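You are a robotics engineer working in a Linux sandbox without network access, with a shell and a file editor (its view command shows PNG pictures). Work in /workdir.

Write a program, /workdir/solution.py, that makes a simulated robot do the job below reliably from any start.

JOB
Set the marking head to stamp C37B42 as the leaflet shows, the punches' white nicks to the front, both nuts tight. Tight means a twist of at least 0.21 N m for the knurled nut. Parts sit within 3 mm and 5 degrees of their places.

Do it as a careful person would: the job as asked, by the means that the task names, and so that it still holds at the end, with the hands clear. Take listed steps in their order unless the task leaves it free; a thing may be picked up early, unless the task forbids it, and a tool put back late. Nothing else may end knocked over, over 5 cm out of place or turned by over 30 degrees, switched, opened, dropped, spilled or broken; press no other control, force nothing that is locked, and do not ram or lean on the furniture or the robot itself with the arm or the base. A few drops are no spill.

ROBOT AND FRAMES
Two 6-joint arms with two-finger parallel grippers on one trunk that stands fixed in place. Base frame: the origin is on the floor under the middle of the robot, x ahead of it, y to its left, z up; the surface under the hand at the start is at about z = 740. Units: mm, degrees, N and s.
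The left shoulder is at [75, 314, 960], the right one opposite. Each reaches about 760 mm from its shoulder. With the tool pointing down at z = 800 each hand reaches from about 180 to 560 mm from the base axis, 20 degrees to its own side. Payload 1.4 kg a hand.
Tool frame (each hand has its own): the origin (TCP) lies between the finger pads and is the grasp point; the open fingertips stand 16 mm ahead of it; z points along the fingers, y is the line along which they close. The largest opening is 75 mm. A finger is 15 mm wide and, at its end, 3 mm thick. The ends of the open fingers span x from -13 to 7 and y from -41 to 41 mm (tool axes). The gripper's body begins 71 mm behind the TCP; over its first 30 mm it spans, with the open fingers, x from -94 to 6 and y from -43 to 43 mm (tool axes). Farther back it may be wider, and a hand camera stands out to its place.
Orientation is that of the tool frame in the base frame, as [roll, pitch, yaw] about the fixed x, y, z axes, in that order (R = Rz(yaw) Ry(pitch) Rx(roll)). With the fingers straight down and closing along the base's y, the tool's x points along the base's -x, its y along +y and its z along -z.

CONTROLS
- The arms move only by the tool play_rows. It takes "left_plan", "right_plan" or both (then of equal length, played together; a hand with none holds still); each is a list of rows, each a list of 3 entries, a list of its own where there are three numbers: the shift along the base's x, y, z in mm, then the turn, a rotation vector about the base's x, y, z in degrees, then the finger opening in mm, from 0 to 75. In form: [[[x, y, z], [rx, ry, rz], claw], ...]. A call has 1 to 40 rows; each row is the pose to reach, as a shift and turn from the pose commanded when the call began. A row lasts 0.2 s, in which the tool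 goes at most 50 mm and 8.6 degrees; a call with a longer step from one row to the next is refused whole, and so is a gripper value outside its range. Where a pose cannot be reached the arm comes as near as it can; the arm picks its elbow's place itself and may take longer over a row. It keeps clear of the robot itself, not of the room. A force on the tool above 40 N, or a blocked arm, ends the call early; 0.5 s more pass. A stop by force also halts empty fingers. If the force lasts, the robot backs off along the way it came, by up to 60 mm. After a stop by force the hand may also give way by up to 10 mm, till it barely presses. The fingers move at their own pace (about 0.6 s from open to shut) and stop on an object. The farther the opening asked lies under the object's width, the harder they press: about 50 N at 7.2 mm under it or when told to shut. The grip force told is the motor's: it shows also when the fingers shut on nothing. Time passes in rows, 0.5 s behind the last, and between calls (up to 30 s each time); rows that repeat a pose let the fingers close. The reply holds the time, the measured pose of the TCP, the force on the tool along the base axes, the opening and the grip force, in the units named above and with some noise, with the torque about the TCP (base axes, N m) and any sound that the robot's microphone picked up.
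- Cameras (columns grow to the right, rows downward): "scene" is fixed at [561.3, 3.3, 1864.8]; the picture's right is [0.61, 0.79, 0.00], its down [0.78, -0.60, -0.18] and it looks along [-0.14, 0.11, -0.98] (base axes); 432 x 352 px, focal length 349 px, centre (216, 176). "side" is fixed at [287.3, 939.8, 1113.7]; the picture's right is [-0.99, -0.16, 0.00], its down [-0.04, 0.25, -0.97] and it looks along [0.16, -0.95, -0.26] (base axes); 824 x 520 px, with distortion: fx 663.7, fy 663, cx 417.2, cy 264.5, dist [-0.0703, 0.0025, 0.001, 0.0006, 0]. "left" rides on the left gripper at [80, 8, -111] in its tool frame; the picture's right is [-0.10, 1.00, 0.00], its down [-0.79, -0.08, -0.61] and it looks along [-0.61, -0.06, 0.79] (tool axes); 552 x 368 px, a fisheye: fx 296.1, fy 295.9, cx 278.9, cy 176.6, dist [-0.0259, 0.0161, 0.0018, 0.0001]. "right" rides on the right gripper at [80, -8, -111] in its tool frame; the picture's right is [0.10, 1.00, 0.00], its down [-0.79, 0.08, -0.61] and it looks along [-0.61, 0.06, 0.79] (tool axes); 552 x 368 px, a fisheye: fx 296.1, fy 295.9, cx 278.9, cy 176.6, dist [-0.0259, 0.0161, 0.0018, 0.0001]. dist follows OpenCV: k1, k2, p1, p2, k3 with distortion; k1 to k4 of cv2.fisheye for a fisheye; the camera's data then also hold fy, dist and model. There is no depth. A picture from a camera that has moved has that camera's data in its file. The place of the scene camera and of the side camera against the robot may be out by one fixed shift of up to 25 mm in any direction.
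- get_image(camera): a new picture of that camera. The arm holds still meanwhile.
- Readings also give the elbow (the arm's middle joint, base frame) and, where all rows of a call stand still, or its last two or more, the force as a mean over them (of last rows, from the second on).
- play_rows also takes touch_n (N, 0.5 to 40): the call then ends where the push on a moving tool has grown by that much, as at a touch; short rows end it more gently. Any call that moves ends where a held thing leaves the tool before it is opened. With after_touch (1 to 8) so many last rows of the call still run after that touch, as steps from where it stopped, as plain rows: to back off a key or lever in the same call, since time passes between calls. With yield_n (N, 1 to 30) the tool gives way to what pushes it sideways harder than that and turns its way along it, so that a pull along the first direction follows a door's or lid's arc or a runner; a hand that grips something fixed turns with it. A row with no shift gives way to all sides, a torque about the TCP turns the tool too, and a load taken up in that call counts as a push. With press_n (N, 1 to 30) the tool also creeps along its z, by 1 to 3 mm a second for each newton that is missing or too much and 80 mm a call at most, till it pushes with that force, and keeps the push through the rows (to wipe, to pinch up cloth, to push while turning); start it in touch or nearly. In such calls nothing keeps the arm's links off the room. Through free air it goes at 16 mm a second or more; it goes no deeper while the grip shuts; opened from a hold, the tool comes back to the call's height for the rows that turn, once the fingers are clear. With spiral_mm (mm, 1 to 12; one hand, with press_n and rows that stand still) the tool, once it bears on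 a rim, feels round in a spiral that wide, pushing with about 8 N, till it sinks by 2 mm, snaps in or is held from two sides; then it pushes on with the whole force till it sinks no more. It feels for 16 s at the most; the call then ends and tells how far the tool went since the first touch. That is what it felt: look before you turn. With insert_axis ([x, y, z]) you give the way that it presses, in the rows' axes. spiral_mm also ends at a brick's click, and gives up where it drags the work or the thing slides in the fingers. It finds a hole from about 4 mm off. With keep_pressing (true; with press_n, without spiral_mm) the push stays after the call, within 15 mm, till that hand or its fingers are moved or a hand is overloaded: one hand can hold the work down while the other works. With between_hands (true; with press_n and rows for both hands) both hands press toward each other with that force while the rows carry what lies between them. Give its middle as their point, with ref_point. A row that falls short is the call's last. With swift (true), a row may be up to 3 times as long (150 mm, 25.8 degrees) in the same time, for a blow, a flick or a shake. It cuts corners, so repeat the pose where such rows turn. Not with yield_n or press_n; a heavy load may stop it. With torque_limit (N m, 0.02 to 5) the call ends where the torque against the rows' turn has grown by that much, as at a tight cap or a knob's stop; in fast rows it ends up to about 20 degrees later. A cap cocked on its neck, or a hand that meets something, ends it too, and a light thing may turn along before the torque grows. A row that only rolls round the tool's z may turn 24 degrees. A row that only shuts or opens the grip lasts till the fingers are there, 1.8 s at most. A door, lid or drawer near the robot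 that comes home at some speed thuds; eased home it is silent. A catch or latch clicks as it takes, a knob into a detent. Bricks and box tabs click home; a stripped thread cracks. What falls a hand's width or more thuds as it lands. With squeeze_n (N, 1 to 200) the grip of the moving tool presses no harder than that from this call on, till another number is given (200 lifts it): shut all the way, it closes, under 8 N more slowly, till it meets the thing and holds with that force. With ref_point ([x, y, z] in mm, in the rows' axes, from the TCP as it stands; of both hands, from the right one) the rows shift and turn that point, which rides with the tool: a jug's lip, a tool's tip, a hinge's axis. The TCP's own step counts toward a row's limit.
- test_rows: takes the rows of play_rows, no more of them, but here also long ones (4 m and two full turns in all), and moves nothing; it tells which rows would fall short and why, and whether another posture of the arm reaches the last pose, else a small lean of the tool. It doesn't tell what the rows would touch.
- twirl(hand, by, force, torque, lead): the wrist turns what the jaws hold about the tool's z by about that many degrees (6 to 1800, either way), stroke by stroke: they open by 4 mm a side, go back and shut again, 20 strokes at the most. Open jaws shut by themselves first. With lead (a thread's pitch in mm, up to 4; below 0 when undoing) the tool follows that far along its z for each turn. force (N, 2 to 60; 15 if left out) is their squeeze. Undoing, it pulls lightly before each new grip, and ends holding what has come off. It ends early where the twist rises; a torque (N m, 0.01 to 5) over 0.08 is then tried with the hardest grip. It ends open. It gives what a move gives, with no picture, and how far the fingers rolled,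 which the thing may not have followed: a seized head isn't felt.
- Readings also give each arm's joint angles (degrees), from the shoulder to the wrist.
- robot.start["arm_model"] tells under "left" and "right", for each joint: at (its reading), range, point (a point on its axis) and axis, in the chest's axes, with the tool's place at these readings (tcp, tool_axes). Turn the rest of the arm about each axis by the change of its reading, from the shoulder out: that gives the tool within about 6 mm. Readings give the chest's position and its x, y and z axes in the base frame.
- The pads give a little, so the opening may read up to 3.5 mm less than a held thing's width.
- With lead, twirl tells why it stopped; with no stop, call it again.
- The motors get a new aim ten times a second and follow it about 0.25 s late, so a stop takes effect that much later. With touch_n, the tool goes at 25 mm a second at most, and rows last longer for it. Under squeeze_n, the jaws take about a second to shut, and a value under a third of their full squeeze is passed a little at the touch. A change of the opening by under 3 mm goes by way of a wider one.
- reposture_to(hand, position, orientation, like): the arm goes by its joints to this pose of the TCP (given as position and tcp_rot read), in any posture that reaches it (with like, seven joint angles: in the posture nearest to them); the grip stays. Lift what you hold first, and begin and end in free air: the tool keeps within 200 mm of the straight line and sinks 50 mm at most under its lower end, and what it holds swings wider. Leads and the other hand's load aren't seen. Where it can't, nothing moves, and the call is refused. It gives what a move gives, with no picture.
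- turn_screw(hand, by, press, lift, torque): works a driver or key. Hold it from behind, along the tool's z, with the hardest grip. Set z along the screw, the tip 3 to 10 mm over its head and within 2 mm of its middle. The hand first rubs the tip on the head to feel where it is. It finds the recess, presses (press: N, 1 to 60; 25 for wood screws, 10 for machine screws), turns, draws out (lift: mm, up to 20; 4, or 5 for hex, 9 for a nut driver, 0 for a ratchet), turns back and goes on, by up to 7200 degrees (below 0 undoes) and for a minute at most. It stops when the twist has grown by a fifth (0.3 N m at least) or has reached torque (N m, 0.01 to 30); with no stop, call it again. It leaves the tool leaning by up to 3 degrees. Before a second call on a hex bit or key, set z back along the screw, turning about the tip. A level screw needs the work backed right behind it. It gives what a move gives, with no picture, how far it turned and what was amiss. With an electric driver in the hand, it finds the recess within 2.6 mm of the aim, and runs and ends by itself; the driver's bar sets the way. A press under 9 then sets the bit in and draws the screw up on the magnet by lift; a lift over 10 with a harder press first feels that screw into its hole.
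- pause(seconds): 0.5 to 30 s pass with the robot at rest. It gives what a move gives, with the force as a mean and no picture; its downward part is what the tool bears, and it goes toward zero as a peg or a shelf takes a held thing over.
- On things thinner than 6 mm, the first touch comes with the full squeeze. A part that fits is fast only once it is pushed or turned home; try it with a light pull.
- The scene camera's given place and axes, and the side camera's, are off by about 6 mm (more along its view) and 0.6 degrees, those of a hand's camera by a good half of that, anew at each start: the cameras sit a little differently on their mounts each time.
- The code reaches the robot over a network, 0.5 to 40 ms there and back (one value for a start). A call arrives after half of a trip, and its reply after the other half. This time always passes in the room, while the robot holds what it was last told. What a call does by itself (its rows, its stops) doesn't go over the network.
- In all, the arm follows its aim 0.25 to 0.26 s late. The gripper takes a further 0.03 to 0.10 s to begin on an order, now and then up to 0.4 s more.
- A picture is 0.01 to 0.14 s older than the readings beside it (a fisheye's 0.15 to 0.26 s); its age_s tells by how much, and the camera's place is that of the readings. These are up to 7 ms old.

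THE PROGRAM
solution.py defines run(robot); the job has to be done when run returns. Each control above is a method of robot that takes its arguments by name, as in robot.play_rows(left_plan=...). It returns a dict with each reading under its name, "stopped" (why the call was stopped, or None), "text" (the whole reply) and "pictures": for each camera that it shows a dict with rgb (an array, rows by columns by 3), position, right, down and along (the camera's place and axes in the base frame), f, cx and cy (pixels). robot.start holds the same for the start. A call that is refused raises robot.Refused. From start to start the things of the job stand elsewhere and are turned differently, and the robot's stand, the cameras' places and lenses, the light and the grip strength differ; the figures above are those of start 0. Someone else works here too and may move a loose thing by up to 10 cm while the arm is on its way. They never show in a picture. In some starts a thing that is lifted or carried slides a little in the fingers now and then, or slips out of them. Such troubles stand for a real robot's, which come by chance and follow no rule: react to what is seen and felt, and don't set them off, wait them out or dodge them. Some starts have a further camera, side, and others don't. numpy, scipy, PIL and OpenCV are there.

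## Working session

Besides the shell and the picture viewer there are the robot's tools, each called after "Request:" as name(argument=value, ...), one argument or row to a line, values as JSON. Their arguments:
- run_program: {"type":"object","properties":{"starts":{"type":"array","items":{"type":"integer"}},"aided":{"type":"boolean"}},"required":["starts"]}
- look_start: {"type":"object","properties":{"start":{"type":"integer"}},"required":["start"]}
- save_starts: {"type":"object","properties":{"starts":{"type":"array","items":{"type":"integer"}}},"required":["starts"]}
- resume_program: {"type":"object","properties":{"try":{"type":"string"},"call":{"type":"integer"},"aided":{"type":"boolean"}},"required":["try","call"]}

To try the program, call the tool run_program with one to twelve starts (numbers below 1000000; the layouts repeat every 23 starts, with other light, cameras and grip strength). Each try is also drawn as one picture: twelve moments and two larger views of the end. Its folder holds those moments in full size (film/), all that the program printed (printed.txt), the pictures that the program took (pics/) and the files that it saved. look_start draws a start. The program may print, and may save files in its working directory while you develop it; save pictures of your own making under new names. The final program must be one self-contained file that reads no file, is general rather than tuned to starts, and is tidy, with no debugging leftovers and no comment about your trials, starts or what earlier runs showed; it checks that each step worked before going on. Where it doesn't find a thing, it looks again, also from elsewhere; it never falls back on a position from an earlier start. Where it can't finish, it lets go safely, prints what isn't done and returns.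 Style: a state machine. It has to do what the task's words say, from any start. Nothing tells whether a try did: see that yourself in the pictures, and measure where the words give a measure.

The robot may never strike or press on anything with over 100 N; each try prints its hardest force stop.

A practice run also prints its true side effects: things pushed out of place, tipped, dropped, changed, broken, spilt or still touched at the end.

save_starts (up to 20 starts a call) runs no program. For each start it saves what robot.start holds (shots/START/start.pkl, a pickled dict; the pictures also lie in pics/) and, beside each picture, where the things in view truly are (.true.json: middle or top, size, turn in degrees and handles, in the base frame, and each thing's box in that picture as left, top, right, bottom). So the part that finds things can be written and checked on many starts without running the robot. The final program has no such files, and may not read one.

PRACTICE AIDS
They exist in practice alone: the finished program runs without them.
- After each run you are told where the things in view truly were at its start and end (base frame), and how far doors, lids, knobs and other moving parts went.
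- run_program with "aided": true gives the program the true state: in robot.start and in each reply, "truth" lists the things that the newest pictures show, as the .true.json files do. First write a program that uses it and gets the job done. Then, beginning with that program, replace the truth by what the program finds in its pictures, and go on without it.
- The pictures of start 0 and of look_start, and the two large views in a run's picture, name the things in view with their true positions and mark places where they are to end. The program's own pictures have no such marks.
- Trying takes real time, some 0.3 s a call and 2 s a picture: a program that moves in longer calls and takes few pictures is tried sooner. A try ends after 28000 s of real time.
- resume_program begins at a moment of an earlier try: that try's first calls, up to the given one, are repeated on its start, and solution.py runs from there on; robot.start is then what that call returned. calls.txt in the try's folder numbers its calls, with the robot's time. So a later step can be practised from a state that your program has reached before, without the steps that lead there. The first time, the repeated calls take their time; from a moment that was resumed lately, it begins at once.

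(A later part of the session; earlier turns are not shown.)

View /workdir/runs/003_start1/pics/000_side.png

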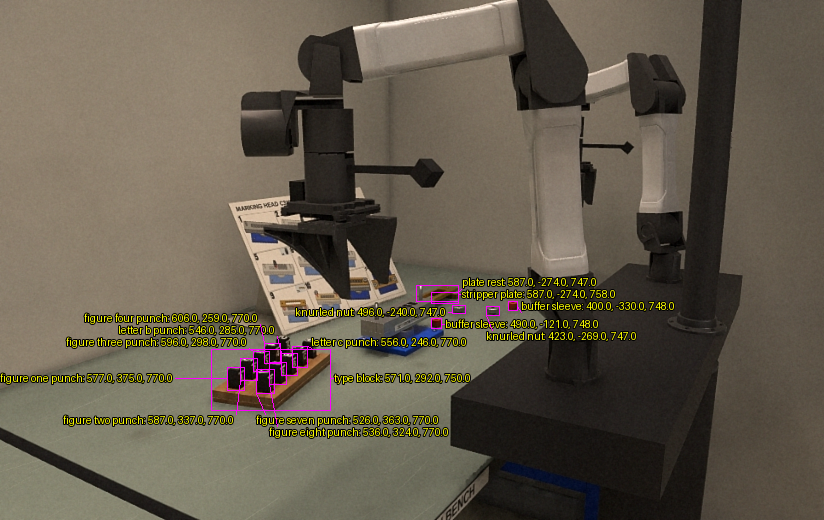

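```bash
cd /workdir; cat > tab.py <<'E'
import json,pickle,numpy as np,glob
for i in range(40):
    T={}
    for f in glob.glob(f'shots/{i}/pics/*.true.json'):
        for t in json.load(open(f))['things']:
            T[(t['name'],tuple(t.get('centre',t.get('top',[]))))]=t
    s=pickle.load(open(f'shots/{i}/start.pkl','rb'))
    N={t['name']:t for t in T.values()}
    c=(np.array(N['letter b punch']['centre'])+N['figure three punch']['centre'])/2
    yaw=N['letter b punch']['yaw']
    a=np.radians(yaw);R=np.array([[np.cos(a),np.sin(a)],[-np.sin(a),np.cos(a)]])
    P=[]
    for t in T.values():
        if 'punch' in t['name']:
            l=R@(np.array(t['centre'][:2])-c[:2])
            P.append((round(l[1]/26),round(l[0]/40),t['name'].split()[1],t['yaw']-yaw))
    P.sort()
    o=[t['name'][:1]+str([int(x) for x in t['centre'][:2]]+([int(t['yaw'])] if t['name'][0]=='s' else [])).replace(' ','') for t in T.values() if t['name'][:3] in('buf','knu','str')]
    print(i,c.astype(int),int(yaw),''.join(p[2][:2]+('' if p[3]==0 else str(p[3])) for p in P),*sorted(o),np.int_(s['left_position']),np.int_(s['right_position']),len(s['pictures']),np.int_(s['pictures']['scene']['position']),int(s['pictures']['scene']['f']),int(s['pictures']['left']['f']))
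E
python tab.py
```

```text
0 [457 324 770] -78 seeibchontwthfofi b[600,47] b[689,67] k[492,-273] k[520,-105] s[611,-155,-75] [229 501 998] [ 288 -421  996] 4 [ 561    3 1864] 348 296
1 [571 291 770] -76 seeibcontwthfo b[400,-330] b[490,-121] k[423,-269] k[496,-240] s[587,-274,-89] [252 476 998] [ 271 -448  997] 4 [ 224  112 1836] 404 296
2 [450 327 770] -114 seeibchontwthfofi b[404,89] b[426,-34] k[409,-208] k[477,-284] s[578,-98,-85] [ 325  224 1000] [ 290 -419  998] 4 [ 543 -248 1765] 351 296
3 [496 280 770] -84 seeibcontwthfo b[375,60] b[731,-309] k[398,-230] k[432,-159] s[612,-180,-75] [236 489 998] [ 283 -431  998] 4 [ 274 -162 1841] 425 296
4 [456 254 770] -53 seeibchontwthfo b[610,173] b[676,24] k[488,-158] k[490,-319] s[608,-269,-87] [255 473 999] [ 310 -120  999] 4 [ 269  128 1849] 348 296
5 [509 187 770] -83 seeibchontwthfo b[586,40] b[621,-137] k[388,-409] k[508,-367] s[645,-310,-98] [ 279  440 1028] [ 282 -178  999] 4 [  16  -17 2130] 483 296
6 [540 160 770] -87 seeibchontwthfofi b[476,-382] b[583,-97] k[417,-319] k[492,-228] s[618,-311,-64] [276 447 998] [ 296 -151 1000] 4 [ 665  -28 1849] 440 296
7 [543 280 770] -76 seeibcontwthfo b[444,-215] b[474,-81] k[417,-265] k[494,-273] s[583,-206,-98] [247 482 998] [ 276 -443  997] 4 [ 167  216 1799] 444 296
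8 [452 245 770] -94 seeibchontwthfofi b[402,-4] b[585,99] k[362,-271] k[606,-371] s[606,-214,-71] [251 476 998] [ 272 -447  998] 4 [ 251  171 1831] 369 296
9 [461 266 770] -54 seeibchontwthfo b[643,-61] b[708,-144] k[358,-72] k[399,-301] s[600,-235,-96] [256 472 998] [ 298 -145 1000] 4 [ 245  -65 1815] 404 296
10 [509 175 770] -67 seeibchontwthfo b[324,-165] b[370,-62] k[375,-280] k[438,-473] s[611,-332,-119] [ 285  427 1019] [ 330 -217  999] 4 [ -34  -65 2157] 483 296
11 [457 197 770] -83 seeibcontwthfo b[562,199] b[649,-60] k[462,-282] k[509,-360] s[615,-212,-89] [266 461 998] [ 259 -463  994] 4 [ 253  -16 1839] 333 296
12 [437 220 770] -105 seeibchontwthfo b[402,-395] b[599,17] k[506,-191] k[530,-441] s[601,-279,-84] [283 435 996] [ 343 -250  999] 4 [  91 -154 2163] 472 296
13 [435 212 770] -70 seeibchontwthfofi b[434,-208] b[617,86] k[494,-235] k[605,-443] s[633,-278,-94] [278 440 997] [ 243 -479 1032] 4 [ 229  302 1804] 419 296
14 [493 216 770] -101 seeibchontwthfofi b[408,-374] b[412,-37] k[416,-236] k[541,-437] s[605,-273,-108] [ 265  455 1019] [ 292 -159  999] 4 [ 164 -109 1825] 372 296
15 [489 255 770] -120 seeibchontwthfofi b[431,104] b[461,-361] k[561,-331] k[588,-454] s[606,-159,-100] [272 453 996] [ 254 -475  999] 4 [ 206   75 1848] 363 296
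16 [441 211 770] -88 seeibchontwthfofi b[364,40] b[614,24] k[448,-328] k[479,-244] s[584,-285,-93] [256 470 998] [ 304 -134  999] 4 [ 297   12 1858] 371 296
17 [497 267 770] -119 seeibchontwthfofi b[570,-338] b[654,-38] k[420,-259] k[491,-302] s[587,-186,-83] [261 465 998] [ 265 -463  999] 4 [ 268 -175 1842] 403 296
18 [558 358 770] -124 seeibchtwthfofi b[442,-41] b[503,-61] k[457,-155] k[538,-253] s[634,-139,-72] [228 503 998] [ 290 -420  997] 4 [ 186  -94 1832] 304 296
19 [509 225 770] -58 seeibchontwthfo b[392,-67] b[658,-16] k[534,-386] k[548,-257] s[667,-276,-81] [264 456 998] [ 297 -152  999] 4 [ 255   31 1846] 375 296
20 [428 264 770] -115 seeibchontwthfofi b[406,60] b[551,-359] k[361,-306] k[503,-219] s[589,-220,-101] [ 264  456 1029] [ 261 -469 1030] 4 [ 243   93 1826] 381 296
21 [493 271 770] -93 seeibchontwthfofi b[517,-409] b[673,35] k[478,-290] k[491,-233] s[611,-247,-67] [266 459 998] [ 258 -465 1027] 4 [ 134   94 1810] 362 296
22 [532 120 770] -63 seeibchontwthfo b[333,-356] b[537,-244] k[492,-303] k[562,-501] s[680,-288,-78] [289 419 997] [ 315 -238  999] 4 [ 304    9 1854] 371 296
23 [457 324 770] -78 seeibchontwthfofi b[600,48] b[689,67] k[492,-273] k[520,-105] s[611,-155,-75] [327 221 999] [ 264  -64 1000] 4 [ 745 -124 1729] 365 296
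24 [571 291 770] -76 seeibcontwthfo b[400,-330] b[490,-121] k[423,-269] k[496,-240] s[587,-274,-89] [252 475 998] [ 274 -452  998] 4 [ 655   70 1857] 386 296
25 [450 328 770] -114 seeibchontwthfo b[404,90] b[426,-34] k[409,-207] k[478,-284] s[578,-97,-85] [225 499 998] [ 262  -76 1000] 4 [ 271   56 1801] 346 296
26 [496 280 770] -84 seeibcontwthfo b[375,60] b[731,-309] k[398,-230] k[432,-159] s[612,-180,-75] [ 236  490 1025] [ 283 -431  998] 4 [ 244  -86 1852] 375 296
27 [456 254 770] -53 seeibchontwthfofi b[610,173] b[676,24] k[488,-158] k[490,-319] s[608,-269,-87] [254 473 998] [ 270 -451  998] 4 [ 182 -244 1790] 411 296
28 [509 186 770] -83 seeibchontwthfo b[586,40] b[621,-137] k[388,-409] k[508,-368] s[645,-310,-98] [280 441 998] [ 245 -118 1031] 4 [ 127  120 2162] 483 296
29 [540 160 770] -87 seeibchontwthfofi b[476,-382] b[583,-97] k[417,-319] k[492,-228] s[618,-311,-64] [274 445 997] [ 305 -135 1000] 4 [ 122 -216 2142] 483 296
30 [543 280 770] -76 seeibcontwthfo b[444,-215] b[474,-81] k[417,-264] k[494,-273] s[583,-206,-98] [247 483 998] [ 312 -119 1000] 4 [ 537  107 1816] 359 296
31 [452 245 770] -94 seeibchontwthfofi b[402,-4] b[585,99] k[362,-271] k[606,-371] s[606,-214,-71] [251 477 998] [ 309 -121 1000] 4 [ 250   25 1842] 372 296
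32 [461 266 770] -54 seeibchontwthfo b[643,-61] b[708,-145] k[358,-72] k[398,-302] s[600,-235,-96] [ 256  472 1024] [ 308 -124 1000] 4 [  77   -8 2141] 483 296
33 [509 175 770] -67 seeibchontwthfo b[324,-165] b[370,-62] k[375,-280] k[438,-473] s[611,-332,-119] [286 427 997] [ 329 -217 1000] 4 [  74  -25 2191] 483 296
34 [457 196 770] -83 seeibchontwthfo b[563,199] b[649,-61] k[462,-282] k[509,-360] s[615,-213,-89] [263 457 999] [ 259 -463  995] 4 [ 190  101 1817] 342 296
35 [437 220 770] -105 seeibchontwthfo b[402,-395] b[599,17] k[506,-191] k[530,-441] s[601,-279,-84] [ 282  434 1027] [ 317 -232  999] 4 [  61 -157 2154] 479 296
36 [435 213 770] -70 seeibchontwthfofi b[434,-208] b[617,86] k[494,-235] k[605,-443] s[633,-278,-94] [278 442 998] [ 298 -149 1026] 4 [ 365  -73 1888] 422 296
37 [493 216 770] -101 seeibchontwthfofi b[408,-374] b[412,-37] k[416,-236] k[541,-437] s[605,-273,-108] [267 458 998] [ 308 -128 1000] 4 [ 469   84 1870] 401 296
38 [489 255 770] -120 seeibchontwthfofi b[431,104] b[461,-361] k[561,-331] k[588,-454] s[606,-159,-100] [ 270  450 1018] [ 254 -474  998] 4 [ 203  -76 1849] 356 296
39 [441 211 770] -88 seeibchontwthfofi b[364,40] b[614,24] k[448,-328] k[479,-244] s[584,-285,-93] [ 254  468 1029] [ 260  -81 1000] 4 [  26   30 2154] 483 296
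```

```bash
cd /workdir; cat > base.py <<'E'
import numpy as np, cv2, pickle, os, time
from scipy.spatial.transform import Rotation as Rot
DOWN=np.diag([-1.,1.,-1.])
def rz(a): return Rot.from_euler('z',a,degrees=True).as_matrix()
def ry(a): return Rot.from_euler('y',a,degrees=True).as_matrix()
def rx(a): return Rot.from_euler('x',a,degrees=True).as_matrix()
class Bot:
    def __init__(s,robot):
        s.r=robot; s.last=robot.start; s.log=[('start',{},robot.start)]; s.claw={'left':75,'right':75}
    def call(s,name,**k):
        o=getattr(s.r,name)(**k); s.log.append((name,k,o))
        if 'left_position' in o: s.last=o
        return o
    def pose(s,h):
        return np.array(s.last[h+'_position']),Rot.from_euler('xyz',s.last[h+'_tcp_rot'],degrees=True).as_matrix()
    def rel(s,h,d,rv=(0,0,0),claw=None,step=40,hold=0,**k):
        if claw is not None: s.claw[h]=claw
        d=np.array(d,float);rv=np.array(rv,float)
        n=int(max(1,np.ceil(np.linalg.norm(d)/step),np.ceil(np.linalg.norm(rv)/8)))
        rows=[[(d*(i+1)/n).tolist(),(rv*(i+1)/n).tolist(),s.claw[h]] for i in range(n)]
        rows+=[rows[-1]]*hold
        return s.call('play_rows',**{h+'_plan':rows},**k)
    def go(s,h,p,R=None,**k):
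        p0,R0=s.pose(h)
        if R is None: R=R0
        return s.rel(h,np.array(p)-p0,Rot.from_matrix(R@R0.T).as_rotvec(degrees=True),**k)
    def pic(s,c): return s.call('get_image',camera=c)
    def save(s): pickle.dump(s.log,open('log.pkl','wb'))
E
cat base.py > solution.py; cat >> solution.py <<'E'
def run(robot):
    b=Bot(robot)
    print(os.getcwd(), os.listdir('.'))
    try:
        o=b.go('left',[420,324,900],DOWN); print(o['text'], list(o['pictures']))
        o=b.pic('left'); print(o['text'], list(o))
        b.go('left',[440,324,830],rz(12)@DOWN); b.pic('left')
        b.go('left',[440,324,900],DOWN)
        b.go('left',[480,100,900],DOWN); b.pic('left')
        b.go('left',[500,100,860],DOWN); b.pic('left'); b.pic('side')
        b.go('left',[500,100,880],rz(-90)@DOWN); b.pic('left'); b.pic('side')
        print(b.last['text'])
        b.go('left',[500,100,900],ry(30)@DOWN); b.pic('left')
        b.go('left',[300,400,950],DOWN)
        b.go('right',[600,-155,900],DOWN); b.pic('right')
        b.go('right',[611,-155,820],rz(15)@DOWN); b.pic('right')
        b.go('right',[520,-105,800],DOWN); b.pic('right')
        b.go('right',[560,-105,950],DOWN)
        for y in (-80,0,80,160):
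            b.go('right',[720,y,900],ry(-10)@DOWN); b.pic('right')
        for y in (-80,):
            b.go('right',[700,y,900],ry(-10)@DOWN)
            b.go('right',[720,y,820],ry(-5)@DOWN); b.pic('right')
        b.pic('side')
        print(b.last['text'])
    finally:
        b.save()
E
```

```text
(no output)
```

Request:
run_program(
  starts=[0],
  aided=true,
)

```text
start 0: the program ran to its end; ended at 21 s after 35 calls; force stops 0; side effects: none; picture: runs/004_start0/film.png
truly, at the start (base frame, mm): letter c punch middle [440.0, 279.0, 770.0], turned -78.0 degrees; figure three punch middle [483.0, 329.0, 770.0], turned -78.0 degrees; figure seven punch middle [416.0, 397.0, 770.0], turned -78.0 degrees; letter b punch middle [432.0, 319.0, 770.0], turned -78.0 degrees; figure four punch middle [491.0, 290.0, 770.0], turned -78.0 degrees; figure two punch middle [475.0, 368.0, 770.0], turned -78.0 degrees; stripper plate middle [611.0, -155.0, 758.0], turned -75.0 degrees; buffer sleeve middle [689.0, 67.0, 748.0], turned -163.0 degrees; buffer sleeve middle [600.0, 47.0, 748.0], turned 27.0 degrees; knurled nut middle [520.0, -105.0, 747.0], turned 92.0 degrees; knurled nut middle [492.0, -273.0, 747.0], turned -55.0 degrees; figure eight punch middle [424.0, 358.0, 770.0], turned -78.0 degrees; figure one punch middle [467.0, 407.0, 770.0], turned -78.0 degrees; type block middle [458.0, 324.0, 750.0], turned -78.0 degrees; letter h punch middle [448.0, 240.0, 770.0], turned -78.0 degrees; figure five punch middle [499.0, 251.0, 770.0], turned -78.0 degrees
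truly, at the end (base frame, mm): letter c punch middle [440.0, 279.0, 770.0], turned -78.0 degrees; figure three punch middle [483.0, 329.0, 770.0], turned -78.0 degrees; figure seven punch middle [416.0, 397.0, 770.0], turned -78.0 degrees; letter b punch middle [432.0, 319.0, 770.0], turned -78.0 degrees; figure four punch middle [491.0, 290.0, 770.0], turned -78.0 degrees; figure two punch middle [475.0, 368.0, 770.0], turned -78.0 degrees; stripper plate middle [611.0, -155.0, 758.0], turned -75.0 degrees; buffer sleeve middle [689.0, 67.0, 748.0], turned -163.0 degrees; buffer sleeve middle [600.0, 47.0, 748.0], turned 27.0 degrees; knurled nut middle [520.0, -105.0, 747.0], turned 92.0 degrees; knurled nut middle [492.0, -273.0, 747.0], turned -55.0 degrees; plate rest middle [611.0, -155.0, 747.0], turned -75.0 degrees; figure eight punch middle [424.0, 358.0, 770.0], turned -78.0 degrees; figure one punch middle [467.0, 407.0, 770.0], turned -78.0 degrees; type block middle [458.0, 324.0, 750.0], turned -78.0 degrees; letter h punch middle [448.0, 240.0, 770.0], turned -78.0 degrees
1.5]
left_wrist_torque: [-0.02, -0.01, -0.03]
left_finger_gap: 74.9
left_finger_force: 0.0
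left_joint angles: [-3.6, 30.9, 0.0, 82.9, 66.2, 90.0, -3.8]
left_elbow: [215.0, 309.8, 1187.1]
right_position: [288.7, -421.2, 996.2]
right_tcp_rot: [-179.6, -0.2, 179.8]
right_force: [-0.1, 0.2, -0.4]
right_wrist_torque: [0.05, 0.01, 0.0]
right_finger_gap: 74.9
right_finger_force: 0.0
right_joint angles: [-23.7, 5.8, 0.0, 94.8, 79.4, 90.5, -23.6]
right_elbow: [102.9, -319.0, 1223.1]
left joints allow a turn about the tool's z of: [120.0, -120.0]
chest position: [-0.0, -0.0, 959.9]
chest axes: [[1.0, 0.0, 0.0], [0.0, 1.0, 0.0], [0.0, 0.0, 1.0]] []
taken ['stopped', 'text', 'taken', 'truth', 'pictures']
time: 7.7
left_position: [492.8, 104.5, 882.4]
left_tcp_rot: [-179.6, 2.6, 169.3]
left_force: [-8.4, 4.0, -2.4]
left_wrist_torque: [-0.14, -0.24, 0.01]
left_finger_gap: 74.9
left_finger_force: 0.2
left_joint angles: [23.2, 66.1, 0.0, 24.6, 86.7, 90.2, 12.5]
left_elbow: [300.0, 196.9, 1067.0]
left hand out of reach, approached as far as the arm can: row 2 (row 2: joint 4 at its end (1 is at the shoulder); short by 3.0 mm and 4.0 degrees)
right_position: [288.8, -421.1, 996.2]
right_tcp_rot: [-179.6, -0.2, 179.9]
right_force: [0.5, 0.4, -0.5]
right_wrist_torque: [0.01, 0.01, -0.01]
right_finger_gap: 74.9
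right_finger_force: 0.0
right_joint angles: [-23.7, 5.8, 0.0, 94.8, 79.4, 90.5, -23.6]
right_elbow: [102.9, -319.0, 1223.1]
left joints allow a turn about the tool's z of: [130.0, -100.0]
chest position: [-0.0, -0.0, 959.9]
chest axes: [[1.0, 0.0, 0.0], [0.0, 1.0, 0.0], [0.0, 0.0, 1.0]]
time: 20.7
left_position: [299.5, 399.8, 954.3]
left_tcp_rot: [179.8, -0.1, 179.7]
left_force: [1.1, 0.6, -0.6]
left_wrist_torque: [0.03, -0.01, 0.03]
left_finger_gap: 74.9
left_finger_force: 0.1
left_joint angles: [-19.2, 6.5, 0.0, 103.6, 69.9, 90.2, -19.6]
left_elbow: [106.9, 316.0, 1222.1]
right_position: [525.2, -118.9, 811.7]
right_tcp_rot: [178.5, 2.8, -179.6]
right_force: [0.7, -0.7, -4.1]
right_wrist_torque: [0.18, -0.61, 0.03]
right_finger_gap: 74.9
right_finger_force: 0.1
right_joint angles: [19.5, 79.1, 0.0, 14.7, 83.1, 89.5, 19.0]
right_elbow: [323.0, -207.3, 1010.1]
right hand out of reach, approached as far as the arm can: row 1 (row 1: joint 4 at its end (1 is at the shoulder); short by 39.0 mm and 0.0 degrees)
right joints allow a turn about the tool's z of: [100.0, -10.0]
chest position: [-0.0, -0.0, 959.9]
chest axes: [[1.0, 0.0, 0.0], [0.0, 1.0, 0.0], [0.0, 0.0, 1.0]]
```

View /workdir/runs/004_start0/film.png

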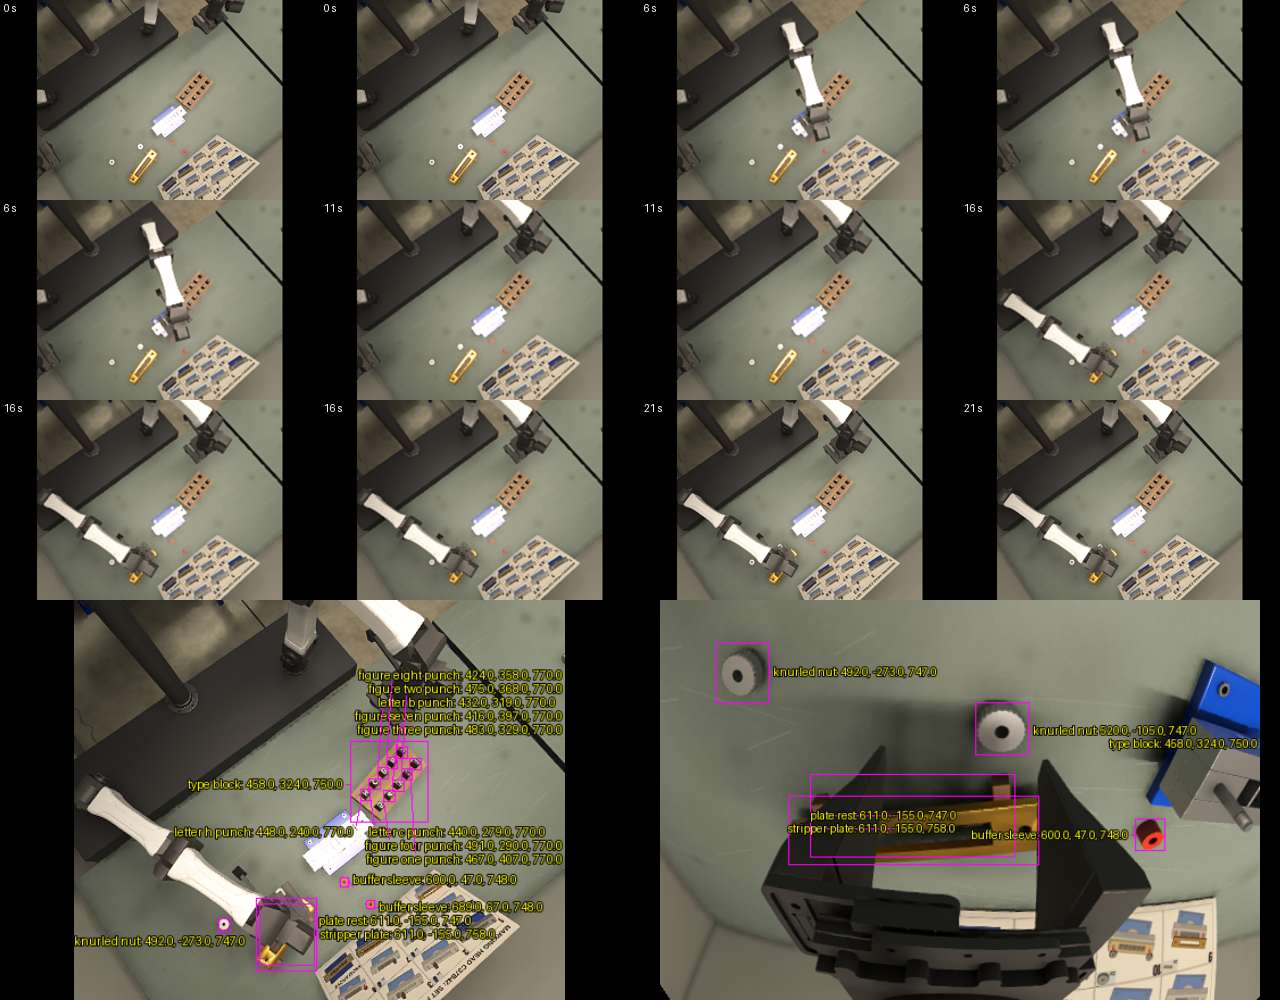

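```bash
cd /workdir; ls -R runs/004_start0 | tr '\n' ' '; head -3 runs/004_start0/printed.txt; head -5 runs/004_start0/calls.txt; python -c "
import pickle
L=pickle.load(open('runs/004_start0/log.pkl','rb'))
for n,k,o in L:
    if n=='play_rows':
        h=list(k)[0][:-5]
        print(h,o['time'],o[h+'_position'],o[h+'_tcp_rot'],o[h+'_joint angles'],o[h+'_force'],o['stopped'])
    else: print(n)
print(list(L[1][2]))
"
```

```text
runs/004_start0: calls.txt film film.png log.pkl pics printed.txt solution.py  runs/004_start0/film: 00_0s.png 01_0s.png 02_6s.png 03_6s.png 04_6s.png 05_11s.png 06_11s.png 07_16s.png 08_16s.png 09_16s.png 10_21s.png 11_21s.png  runs/004_start0/pics: 000_left.json 000_left.png 000_right.json 000_right.png 000_scene.json 000_scene.png 000_side.json 000_side.png 002_left.json 002_left.png 004_left.json 004_left.png 008_left.json 008_left.png 010_left.json 010_left.png 011_side.json 011_side.png 013_left.json 013_left.png 014_side.json 014_side.png 016_left.json 016_left.png 020_right.json 020_right.png 022_right.json 022_right.png 024_right.json 024_right.png 028_right.json 028_right.png 030_right.json 030_right.png 032_right.json 032_right.png 034_right.json 034_right.png 037_right.json 037_right.png 038_side.json 038_side.png /workdir/runs/004_start0 ['.link', 'solution.py', 'printed.txt', 'pics']
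time: 2.0
left_position: [418.8, 325.6, 902.2]
1 2.0 s play_rows
2 2.0 s get_image
3 2.9 s play_rows
4 2.9 s get_image
5 3.9 s play_rows
start
left 2.0 [418.8, 325.6, 902.2] [-180.0, -0.1, 179.8] [-3.6, 30.9, 0.0, 82.9, 66.2, 90.0, -3.8] [-6.3, 0.0, -1.5] None
get_image
left 2.9 [445.2, 321.4, 832.8] [-179.9, 1.0, -168.6] [-4.0, 39.9, 0.0, 84.5, 54.6, 90.0, 7.4] [-3.9, -1.6, 1.7] None
get_image
left 3.9 [435.1, 326.5, 889.7] [-180.0, -1.7, -178.8] [-3.7, 36.9, 0.0, 76.6, 68.2, 90.1, -2.5] [4.8, 0.8, -0.6] None
left 5.8 [480.5, 107.0, 903.0] [-179.5, 1.5, 179.3] [22.6, 60.8, 0.0, 30.3, 87.3, 90.1, 22.0] [8.2, -3.1, 1.2] None
get_image
left 6.8 [486.9, 104.5, 886.2] [-179.6, 1.2, 179.5] [22.6, 64.2, 0.0, 27.5, 87.0, 90.1, 22.2] [-7.1, 2.8, -0.5] None
get_image
get_image
left 7.7 [492.8, 104.5, 882.4] [-179.6, 2.6, 169.3] [23.2, 66.1, 0.0, 24.6, 86.7, 90.2, 12.5] [-8.4, 4.0, -2.4] None
get_image
get_image
left 8.5 [485.7, 107.6, 874.1] [179.9, 0.3, 169.3] [23.2, 66.0, 0.0, 27.0, 86.7, 90.2, 12.5] [5.7, -2.6, -0.1] None
get_image
left 11.0 [300.3, 399.8, 954.1] [179.8, -0.1, 179.6] [-19.1, 6.7, 0.0, 103.5, 69.9, 90.3, -19.6] [6.4, 2.1, 1.6] None
right 13.2 [499.7, -249.1, 934.6] [179.8, 3.1, -179.9] [6.0, 51.4, 0.0, 40.3, 85.1, 90.1, 5.9] [-13.2, -2.4, -4.5] None
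get_image
right 13.9 [508.8, -244.1, 924.5] [179.7, 3.6, -179.2] [6.6, 54.2, 0.0, 37.5, 84.6, 90.0, 5.8] [-8.9, -1.0, -3.3] None
get_image
right 15.5 [536.7, -116.2, 822.3] [177.5, 6.0, -179.3] [19.4, 76.3, 0.0, 17.6, 79.6, 89.6, 18.6] [-4.6, -1.8, 0.1] None
get_image
right 16.3 [531.5, -118.2, 813.3] [178.1, 4.2, -179.5] [19.3, 78.2, 0.0, 16.0, 81.2, 89.5, 18.8] [0.8, -0.2, -1.8] None
right 17.0 [531.5, -118.2, 813.3] [178.1, 4.2, -179.5] [19.3, 78.2, 0.0, 16.0, 81.2, 89.5, 18.8] [-0.1, -0.1, -2.7] None
get_image
right 17.7 [531.7, -117.9, 816.1] [178.0, 4.5, -179.7] [19.4, 77.4, 0.0, 17.0, 80.8, 89.6, 19.0] [0.9, 0.0, -1.9] None
get_image
right 18.5 [536.7, -115.6, 822.4] [177.4, 6.0, -179.8] [19.4, 75.7, 0.0, 18.9, 78.9, 89.5, 19.0] [-6.6, -1.8, -0.1] None
get_image
right 19.2 [527.9, -118.3, 809.1] [178.4, 3.3, -179.6] [19.5, 78.3, 0.0, 16.8, 81.2, 89.5, 19.1] [-2.1, -0.8, -2.4] None
get_image
right 20.0 [525.1, -118.6, 806.0] [178.7, 2.5, -179.6] [19.5, 79.9, 0.0, 14.4, 82.9, 89.6, 19.1] [1.2, -0.4, -5.3] None
right 20.7 [525.2, -118.9, 811.7] [178.5, 2.8, -179.6] [19.5, 79.1, 0.0, 14.7, 83.1, 89.5, 19.0] [0.7, -0.7, -4.1] None
get_image
get_image
['stopped', 'text', 'time', 'left_position', 'left_tcp_rot', 'left_force', 'left_wrist_torque', 'left_finger_gap', 'left_finger_force', 'left_joint angles', 'left_elbow', 'right_position', 'right_tcp_rot', 'right_force', 'right_wrist_torque', 'right_finger_gap', 'right_finger_force', 'right_joint angles', 'right_elbow', "left joints allow a turn about the tool's z of", 'chest position', 'chest axes', 'truth', 'pictures']
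```

```bash
cd /workdir; cat > mont.py <<'E'
import sys,cv2,numpy as np,glob
def mont(files,out,cols=3,scale=1.0,flip=True):
    ims=[]
    for f in files:
        im=cv2.imread(f)
        if flip and ('left' in f or 'right' in f): im=im[::-1,::-1].copy()
        if im.shape[1]!=552 and len(files)>1: im=cv2.resize(im,(552,368),interpolation=cv2.INTER_AREA)
        im=cv2.resize(im,None,fx=scale,fy=scale,interpolation=cv2.INTER_CUBIC if scale>1 else cv2.INTER_AREA)
        cv2.putText(im,f.split('/')[-1][:-4],(3,14),0,0.5,(0,255,255),1)
        ims.append(im)
    while len(ims)%cols: ims.append(np.zeros_like(ims[0]))
    cv2.imwrite(out,np.vstack([np.hstack(ims[i:i+cols]) for i in range(0,len(ims),cols)]))
if __name__=='__main__':
    d=glob.glob(f'runs/{sys.argv[1]}_*')[0]
    fs=[glob.glob(f'{d}/pics/{int(n):03d}_*.png')[0] for n in sys.argv[4:]]
    mont(fs,'pics/a.png',int(sys.argv[2]),float(sys.argv[3]))
E
python mont.py 004 2 1.7 2 4 10 24
```

```text
(no output)
```

View /workdir/pics/a.png

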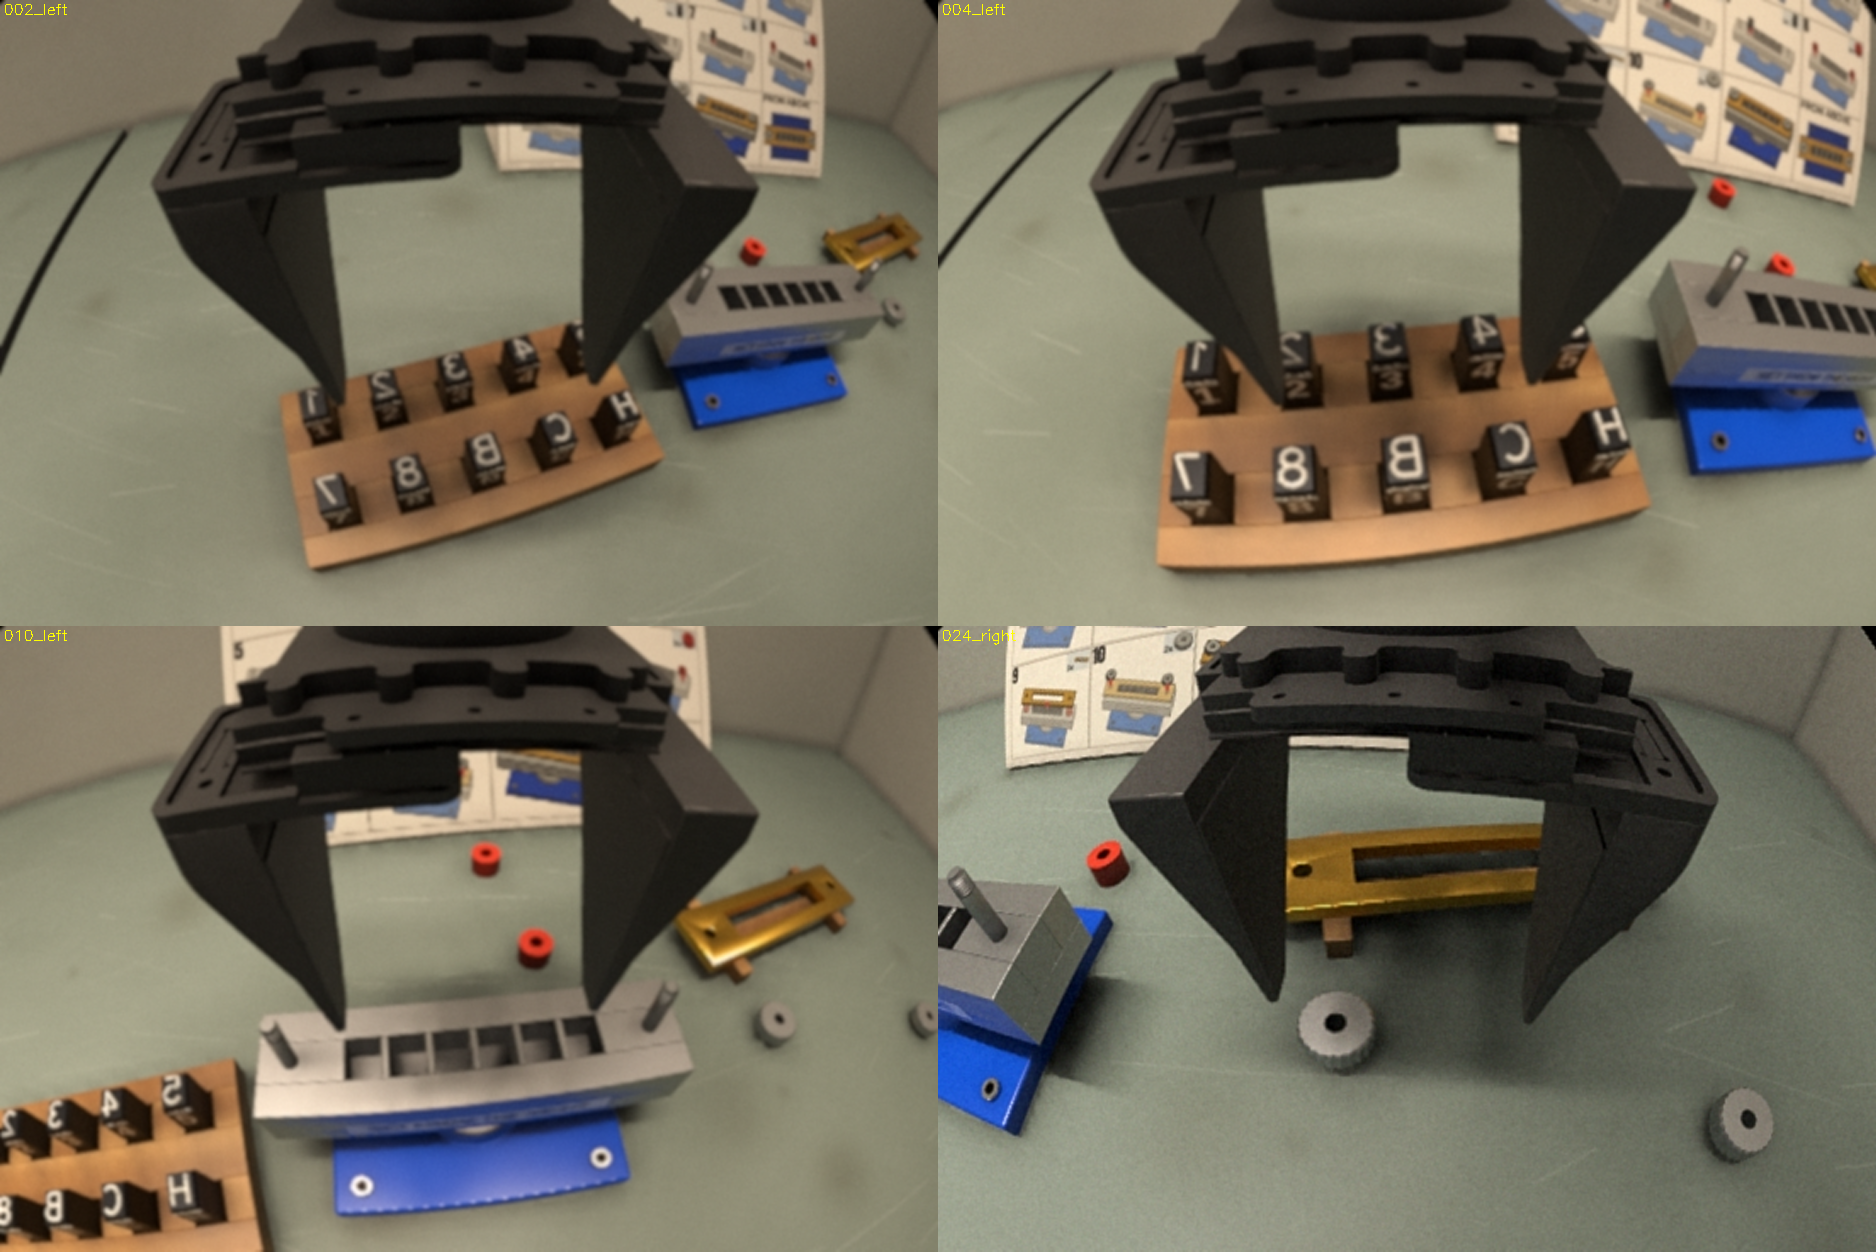

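View /workdir/runs/004_start0/pics/011_side.png

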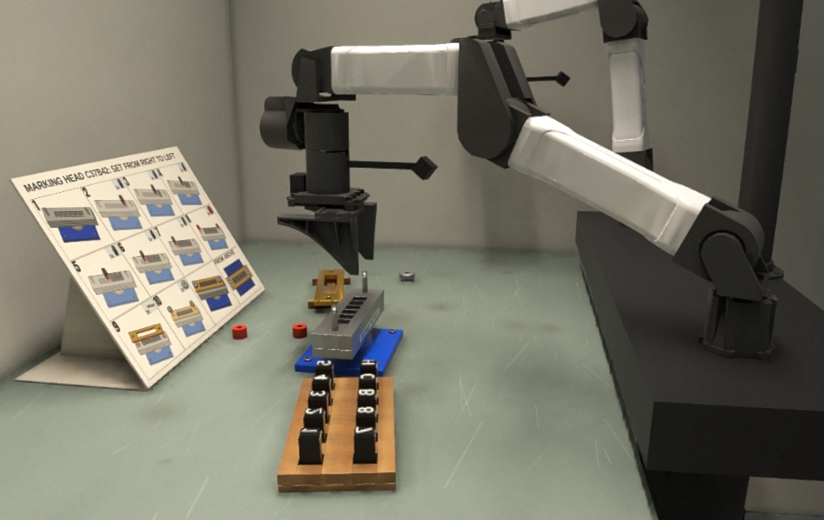

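```bash
cd /workdir; cat > kin0.py <<'E'
import pickle,numpy as np
from scipy.spatial.transform import Rotation as Rot
np.set_printoptions(precision=3,suppress=True,linewidth=170)
def poe(m,q):
    T=np.eye(4);P=[];A=[]
    for j in range(7):
        p=np.array(m['point'][j]);a=np.array(m['axis'][j])
        P.append(T[:3,:3]@p+T[:3,3]);A.append(T[:3,:3]@a)
        if j==2: continue
        R=Rot.from_rotvec(a/np.linalg.norm(a)*np.radians(q[j]-m['at'][j])).as_matrix()
        M=np.eye(4);M[:3,:3]=R;M[:3,3]=p-R@p
        T=T@M
    return np.array(P),np.array(A),T[:3,:3]@m['tcp']+T[:3,3],T[:3,:3]@np.array(m['tool_axes']).T
for h in('left','right'):
    out=[poe(pickle.load(open(f'shots/{i}/start.pkl','rb'))['arm_model'][h],[0,0,0,90,90,90,0]) for i in range(40)]
    for k in range(4):
        a=np.array([o[k] for o in out]);print(h,'\n',a.mean(0),a.std(0).max())
E
python kin0.py
```

```text
left 
 [[ 60.    300.    -40.9  ]
 [ 79.997 299.981  -0.   ]
 [ 79.997 299.981  -0.   ]
 [ 80.005 299.974 264.001]
 [325.009 299.972 323.998]
 [364.511 299.997 250.003]
 [325.003 300.001 214.697]] 0.036954236613988556
left 
 [[ 0.  0. -1.]
 [ 0.  1.  0.]
 [ 0.  0.  0.]
 [ 0.  1.  0.]
 [ 0.  1.  0.]
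 [ 1. -0.  0.]
 [ 0.  0.  1.]] 7.537628271698069e-05
left 
 [281.003 300.005  83.705] 0.03579086875376869
left 
 [[-1.  0. -0.]
 [ 0.  1. -0.]
 [ 0.  0. -1.]] 7.502518211274321e-05
right 
 [[  60.    -300.     -40.9  ]
 [  80.    -299.969   -0.   ]
 [  80.    -299.969   -0.   ]
 [  79.995 -299.973  263.99 ]
 [ 324.992 -299.971  323.994]
 [ 364.494 -299.997  249.998]
 [ 324.99  -299.991  214.697]] 0.033403246017599995
right 
 [[ 0.  0.  1.]
 [-0.  1.  0.]
 [ 0.  0.  0.]
 [-0.  1.  0.]
 [-0.  1.  0.]
 [-1. -0.  0.]
 [-0.  0. -1.]] 9.610823842747382e-05
right 
 [ 280.995 -300.01    83.701] 0.033039051635354984
right 
 [[-1. -0. -0.]
 [-0.  1.  0.]
 [ 0.  0. -1.]] 8.435140961963062e-05
```

```bash
cd /workdir; cat > kin.py <<'E'
import numpy as np
from scipy.spatial.transform import Rotation as Rot
SIDE={'left':1.0,'right':-1.0}
UPPER,FORE,FORE_ANGLE=264.0,float(np.hypot(245,60)),float(np.degrees(np.arctan2(60,245)))
Q_MIN=np.array([-148,-88,2,-88,2,-118.]);Q_MAX=np.array([173,118,175,88,178,118.])
DOWN=np.diag([-1.,1.,-1.])
def axis_rot(i,deg):
    a=np.radians(np.asarray(deg,float));c,s=np.cos(a),np.sin(a)
    R=np.zeros(a.shape+(3,3));j,k=(i+1)%3,(i+2)%3
    R[...,i,i]=1;R[...,j,j]=c;R[...,k,k]=c;R[...,j,k]=-s;R[...,k,j]=s
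    return R
rx=lambda a:axis_rot(0,a);ry=lambda a:axis_rot(1,a);rz=lambda a:axis_rot(2,a)
def chain(hand,q):
    q=np.asarray(q,float);s=SIDE[hand]
    R1=rz(-s*q[...,0]);p0=np.broadcast_to([60,300*s,960.],R1.shape[:-1])
    p1=p0+R1@[20.,0,0];R2=R1@ry(q[...,1]);p2=p1+R2@[0,0,UPPER]
    R3=R2@ry(q[...,2]-90);p3=p2+R3@[245.,0,60];R4=R3@ry(q[...,3]-90);p4=p3+R4@[0,0,-74.]
    R5=R4@rx(s*(q[...,4]-90));R=R5@rz(s*q[...,5])@DOWN
    P=np.stack([p0,p1,p2,p3,p4,p4],-2)
    A=np.stack([-s*R1[...,2],R1[...,1],R1[...,1],R1[...,1],s*R4[...,0],s*R5[...,2]],-2)
    return P,A,p4+R@[44,0,166.3],R
def fk(hand,q): return chain(hand,q)[2:]
def ik(hand,p,R):
    s=SIDE[hand]
    w=p-R@[44,0,166.3]-[60,300*s,960.]
    az=np.degrees(np.arctan2(w[...,1],w[...,0]))
    M=rz(-az)@R@DOWN
    pitch=np.arctan2(M[...,0,2],M[...,2,2]);roll=-np.arcsin(np.clip(M[...,1,2],-1,1));spin=np.arctan2(M[...,1,0],M[...,1,1])
    r=np.hypot(w[...,0],w[...,1])-20+74*np.sin(pitch);z=w[...,2]+74*np.cos(pitch)
    d=np.hypot(r,z)
    bend=np.arccos(np.clip((d*d-UPPER**2-FORE**2)/(2*UPPER*FORE),-1,1))
    q2=np.degrees(np.arctan2(r,z)-np.arctan2(FORE*np.sin(bend),UPPER+FORE*np.cos(bend)))
    q3=np.degrees(bend)+FORE_ANGLE
    q=np.stack([-s*az,q2,q3,np.degrees(pitch)-q2-q3+180,90+s*np.degrees(roll),s*np.degrees(spin)],-1)
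    return q,UPPER+FORE-d
def q6(o,h): return np.delete(np.array(o[h+'_joint angles']),2)
E
cat > t.py <<'E'
from kin import *
import pickle
np.set_printoptions(precision=2,suppress=True,linewidth=170)
L=pickle.load(open('runs/004_start0/log.pkl','rb'))
for n,k,o in L[::3]:
    if n=='play_rows':
        h=list(k)[0][:-5]
        q=q6(o,h);p,R=fk(h,q);R0=Rot.from_euler('xyz',o[h+'_tcp_rot'],degrees=True).as_matrix()
        print(h,p-o[h+'_position'],Rot.from_matrix(R@R0.T).as_rotvec(degrees=True),ik(h,p,R)[0]-q,ik(h,np.array(o[h+'_position']),R0)[0]-q)
E
python t.py
cat base.py kin.py > solution.py; cat >> solution.py <<'E'
def run(robot):
    b=Bot(robot);h='left'
    try:
        p=np.array([540,150,900.]);R=ry(-35)@DOWN
        o=b.call('reposture_to',hand=h,position=p.tolist(),orientation=Rot.from_matrix(R).as_euler('xyz',degrees=True).tolist())
        q0=ik(h,p,R)[0]; print(q0,q6(o,h)-q0,o['time'])
        st={'q':q0}
        def goq(qs,tag=''):
            p0,R0=fk(h,st['q']);rows=[]
            for q in qs:
                p,R=fk(h,q);rows.append([(p-p0).tolist(),Rot.from_matrix(R@R0.T).as_rotvec(degrees=True).tolist(),75])
            o=b.call('play_rows',left_plan=rows);st['q']=qs[-1]
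            print(tag,np.round(qs[-1]-q0,2),np.round(q6(o,h)-q0,2),np.round(o[h+'_position']-p,1),o[h+'_force'],o['time'],o['stopped'])
        np.set_printoptions(suppress=True,linewidth=200)
        sg=np.array([1,1,-1,1,1,1])
        for a in [3,3,2.8,2.6,2.4,2.2,2,1.8,1.6,1.4,1.2,1,.5,0,-1,-3,-2.5,-2,-1.5,-1,-.9,-.8,-.7,-.6,-.5,0]:
            goq([q0+a*sg])
        o=b.call('pause',seconds=5);print(np.round(q6(o,h)-q0,2))
        for a in (3,-3,1,0):
            goq([q0+a*sg+1.8*(-1)**i*(1-i/10) for i in range(11)],'dither')
        for a in (3,-3,1,0):
            qa=st['q'];goq([qa+(q0+a*sg-qa)*(i+1)/10 for i in range(10)],'slow')
    finally:
        b.save()
E
```

```text
left [ 0.22 -0.13 -0.2 ] [-0.03  0.    0.  ] [-0. -0.  0.  0.  0. -0.] [-0.01 -0.07  0.06 -0.    0.03 -0.01]
left [ 0.25  0.32 -0.29] [-0.01 -0.02  0.11] [ 0. -0.  0. -0.  0.  0.] [ 0.05  0.06 -0.18  0.14 -0.   -0.06]
right [0.01 0.19 0.05] [-0.04 -0.03 -0.01] [-0.  0. -0.  0.  0.  0.] [-0.03 -0.03  0.08 -0.03 -0.05 -0.04]
right [-0.14 -0.17 -0.15] [ 0.06  0.01 -0.05] [ 0. -0.  0. -0.  0. -0.] [ 0.03  1.08 -2.24  1.17  0.06 -0.02]
right [-0.09  0.77  0.07] [ 0.08 -0.03 -0.03] [ 0.  0. -0.  0.  0.  0.] [-0.06  0.33 -0.65  0.38  0.06 -0.09]
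right [ 0.03  0.38 -0.21] [-0.02  0.03  0.08] [ 0.  0. -0.  0.  0.  0.] [-0.04 -1.46  2.93 -1.5  -0.    0.03]
```

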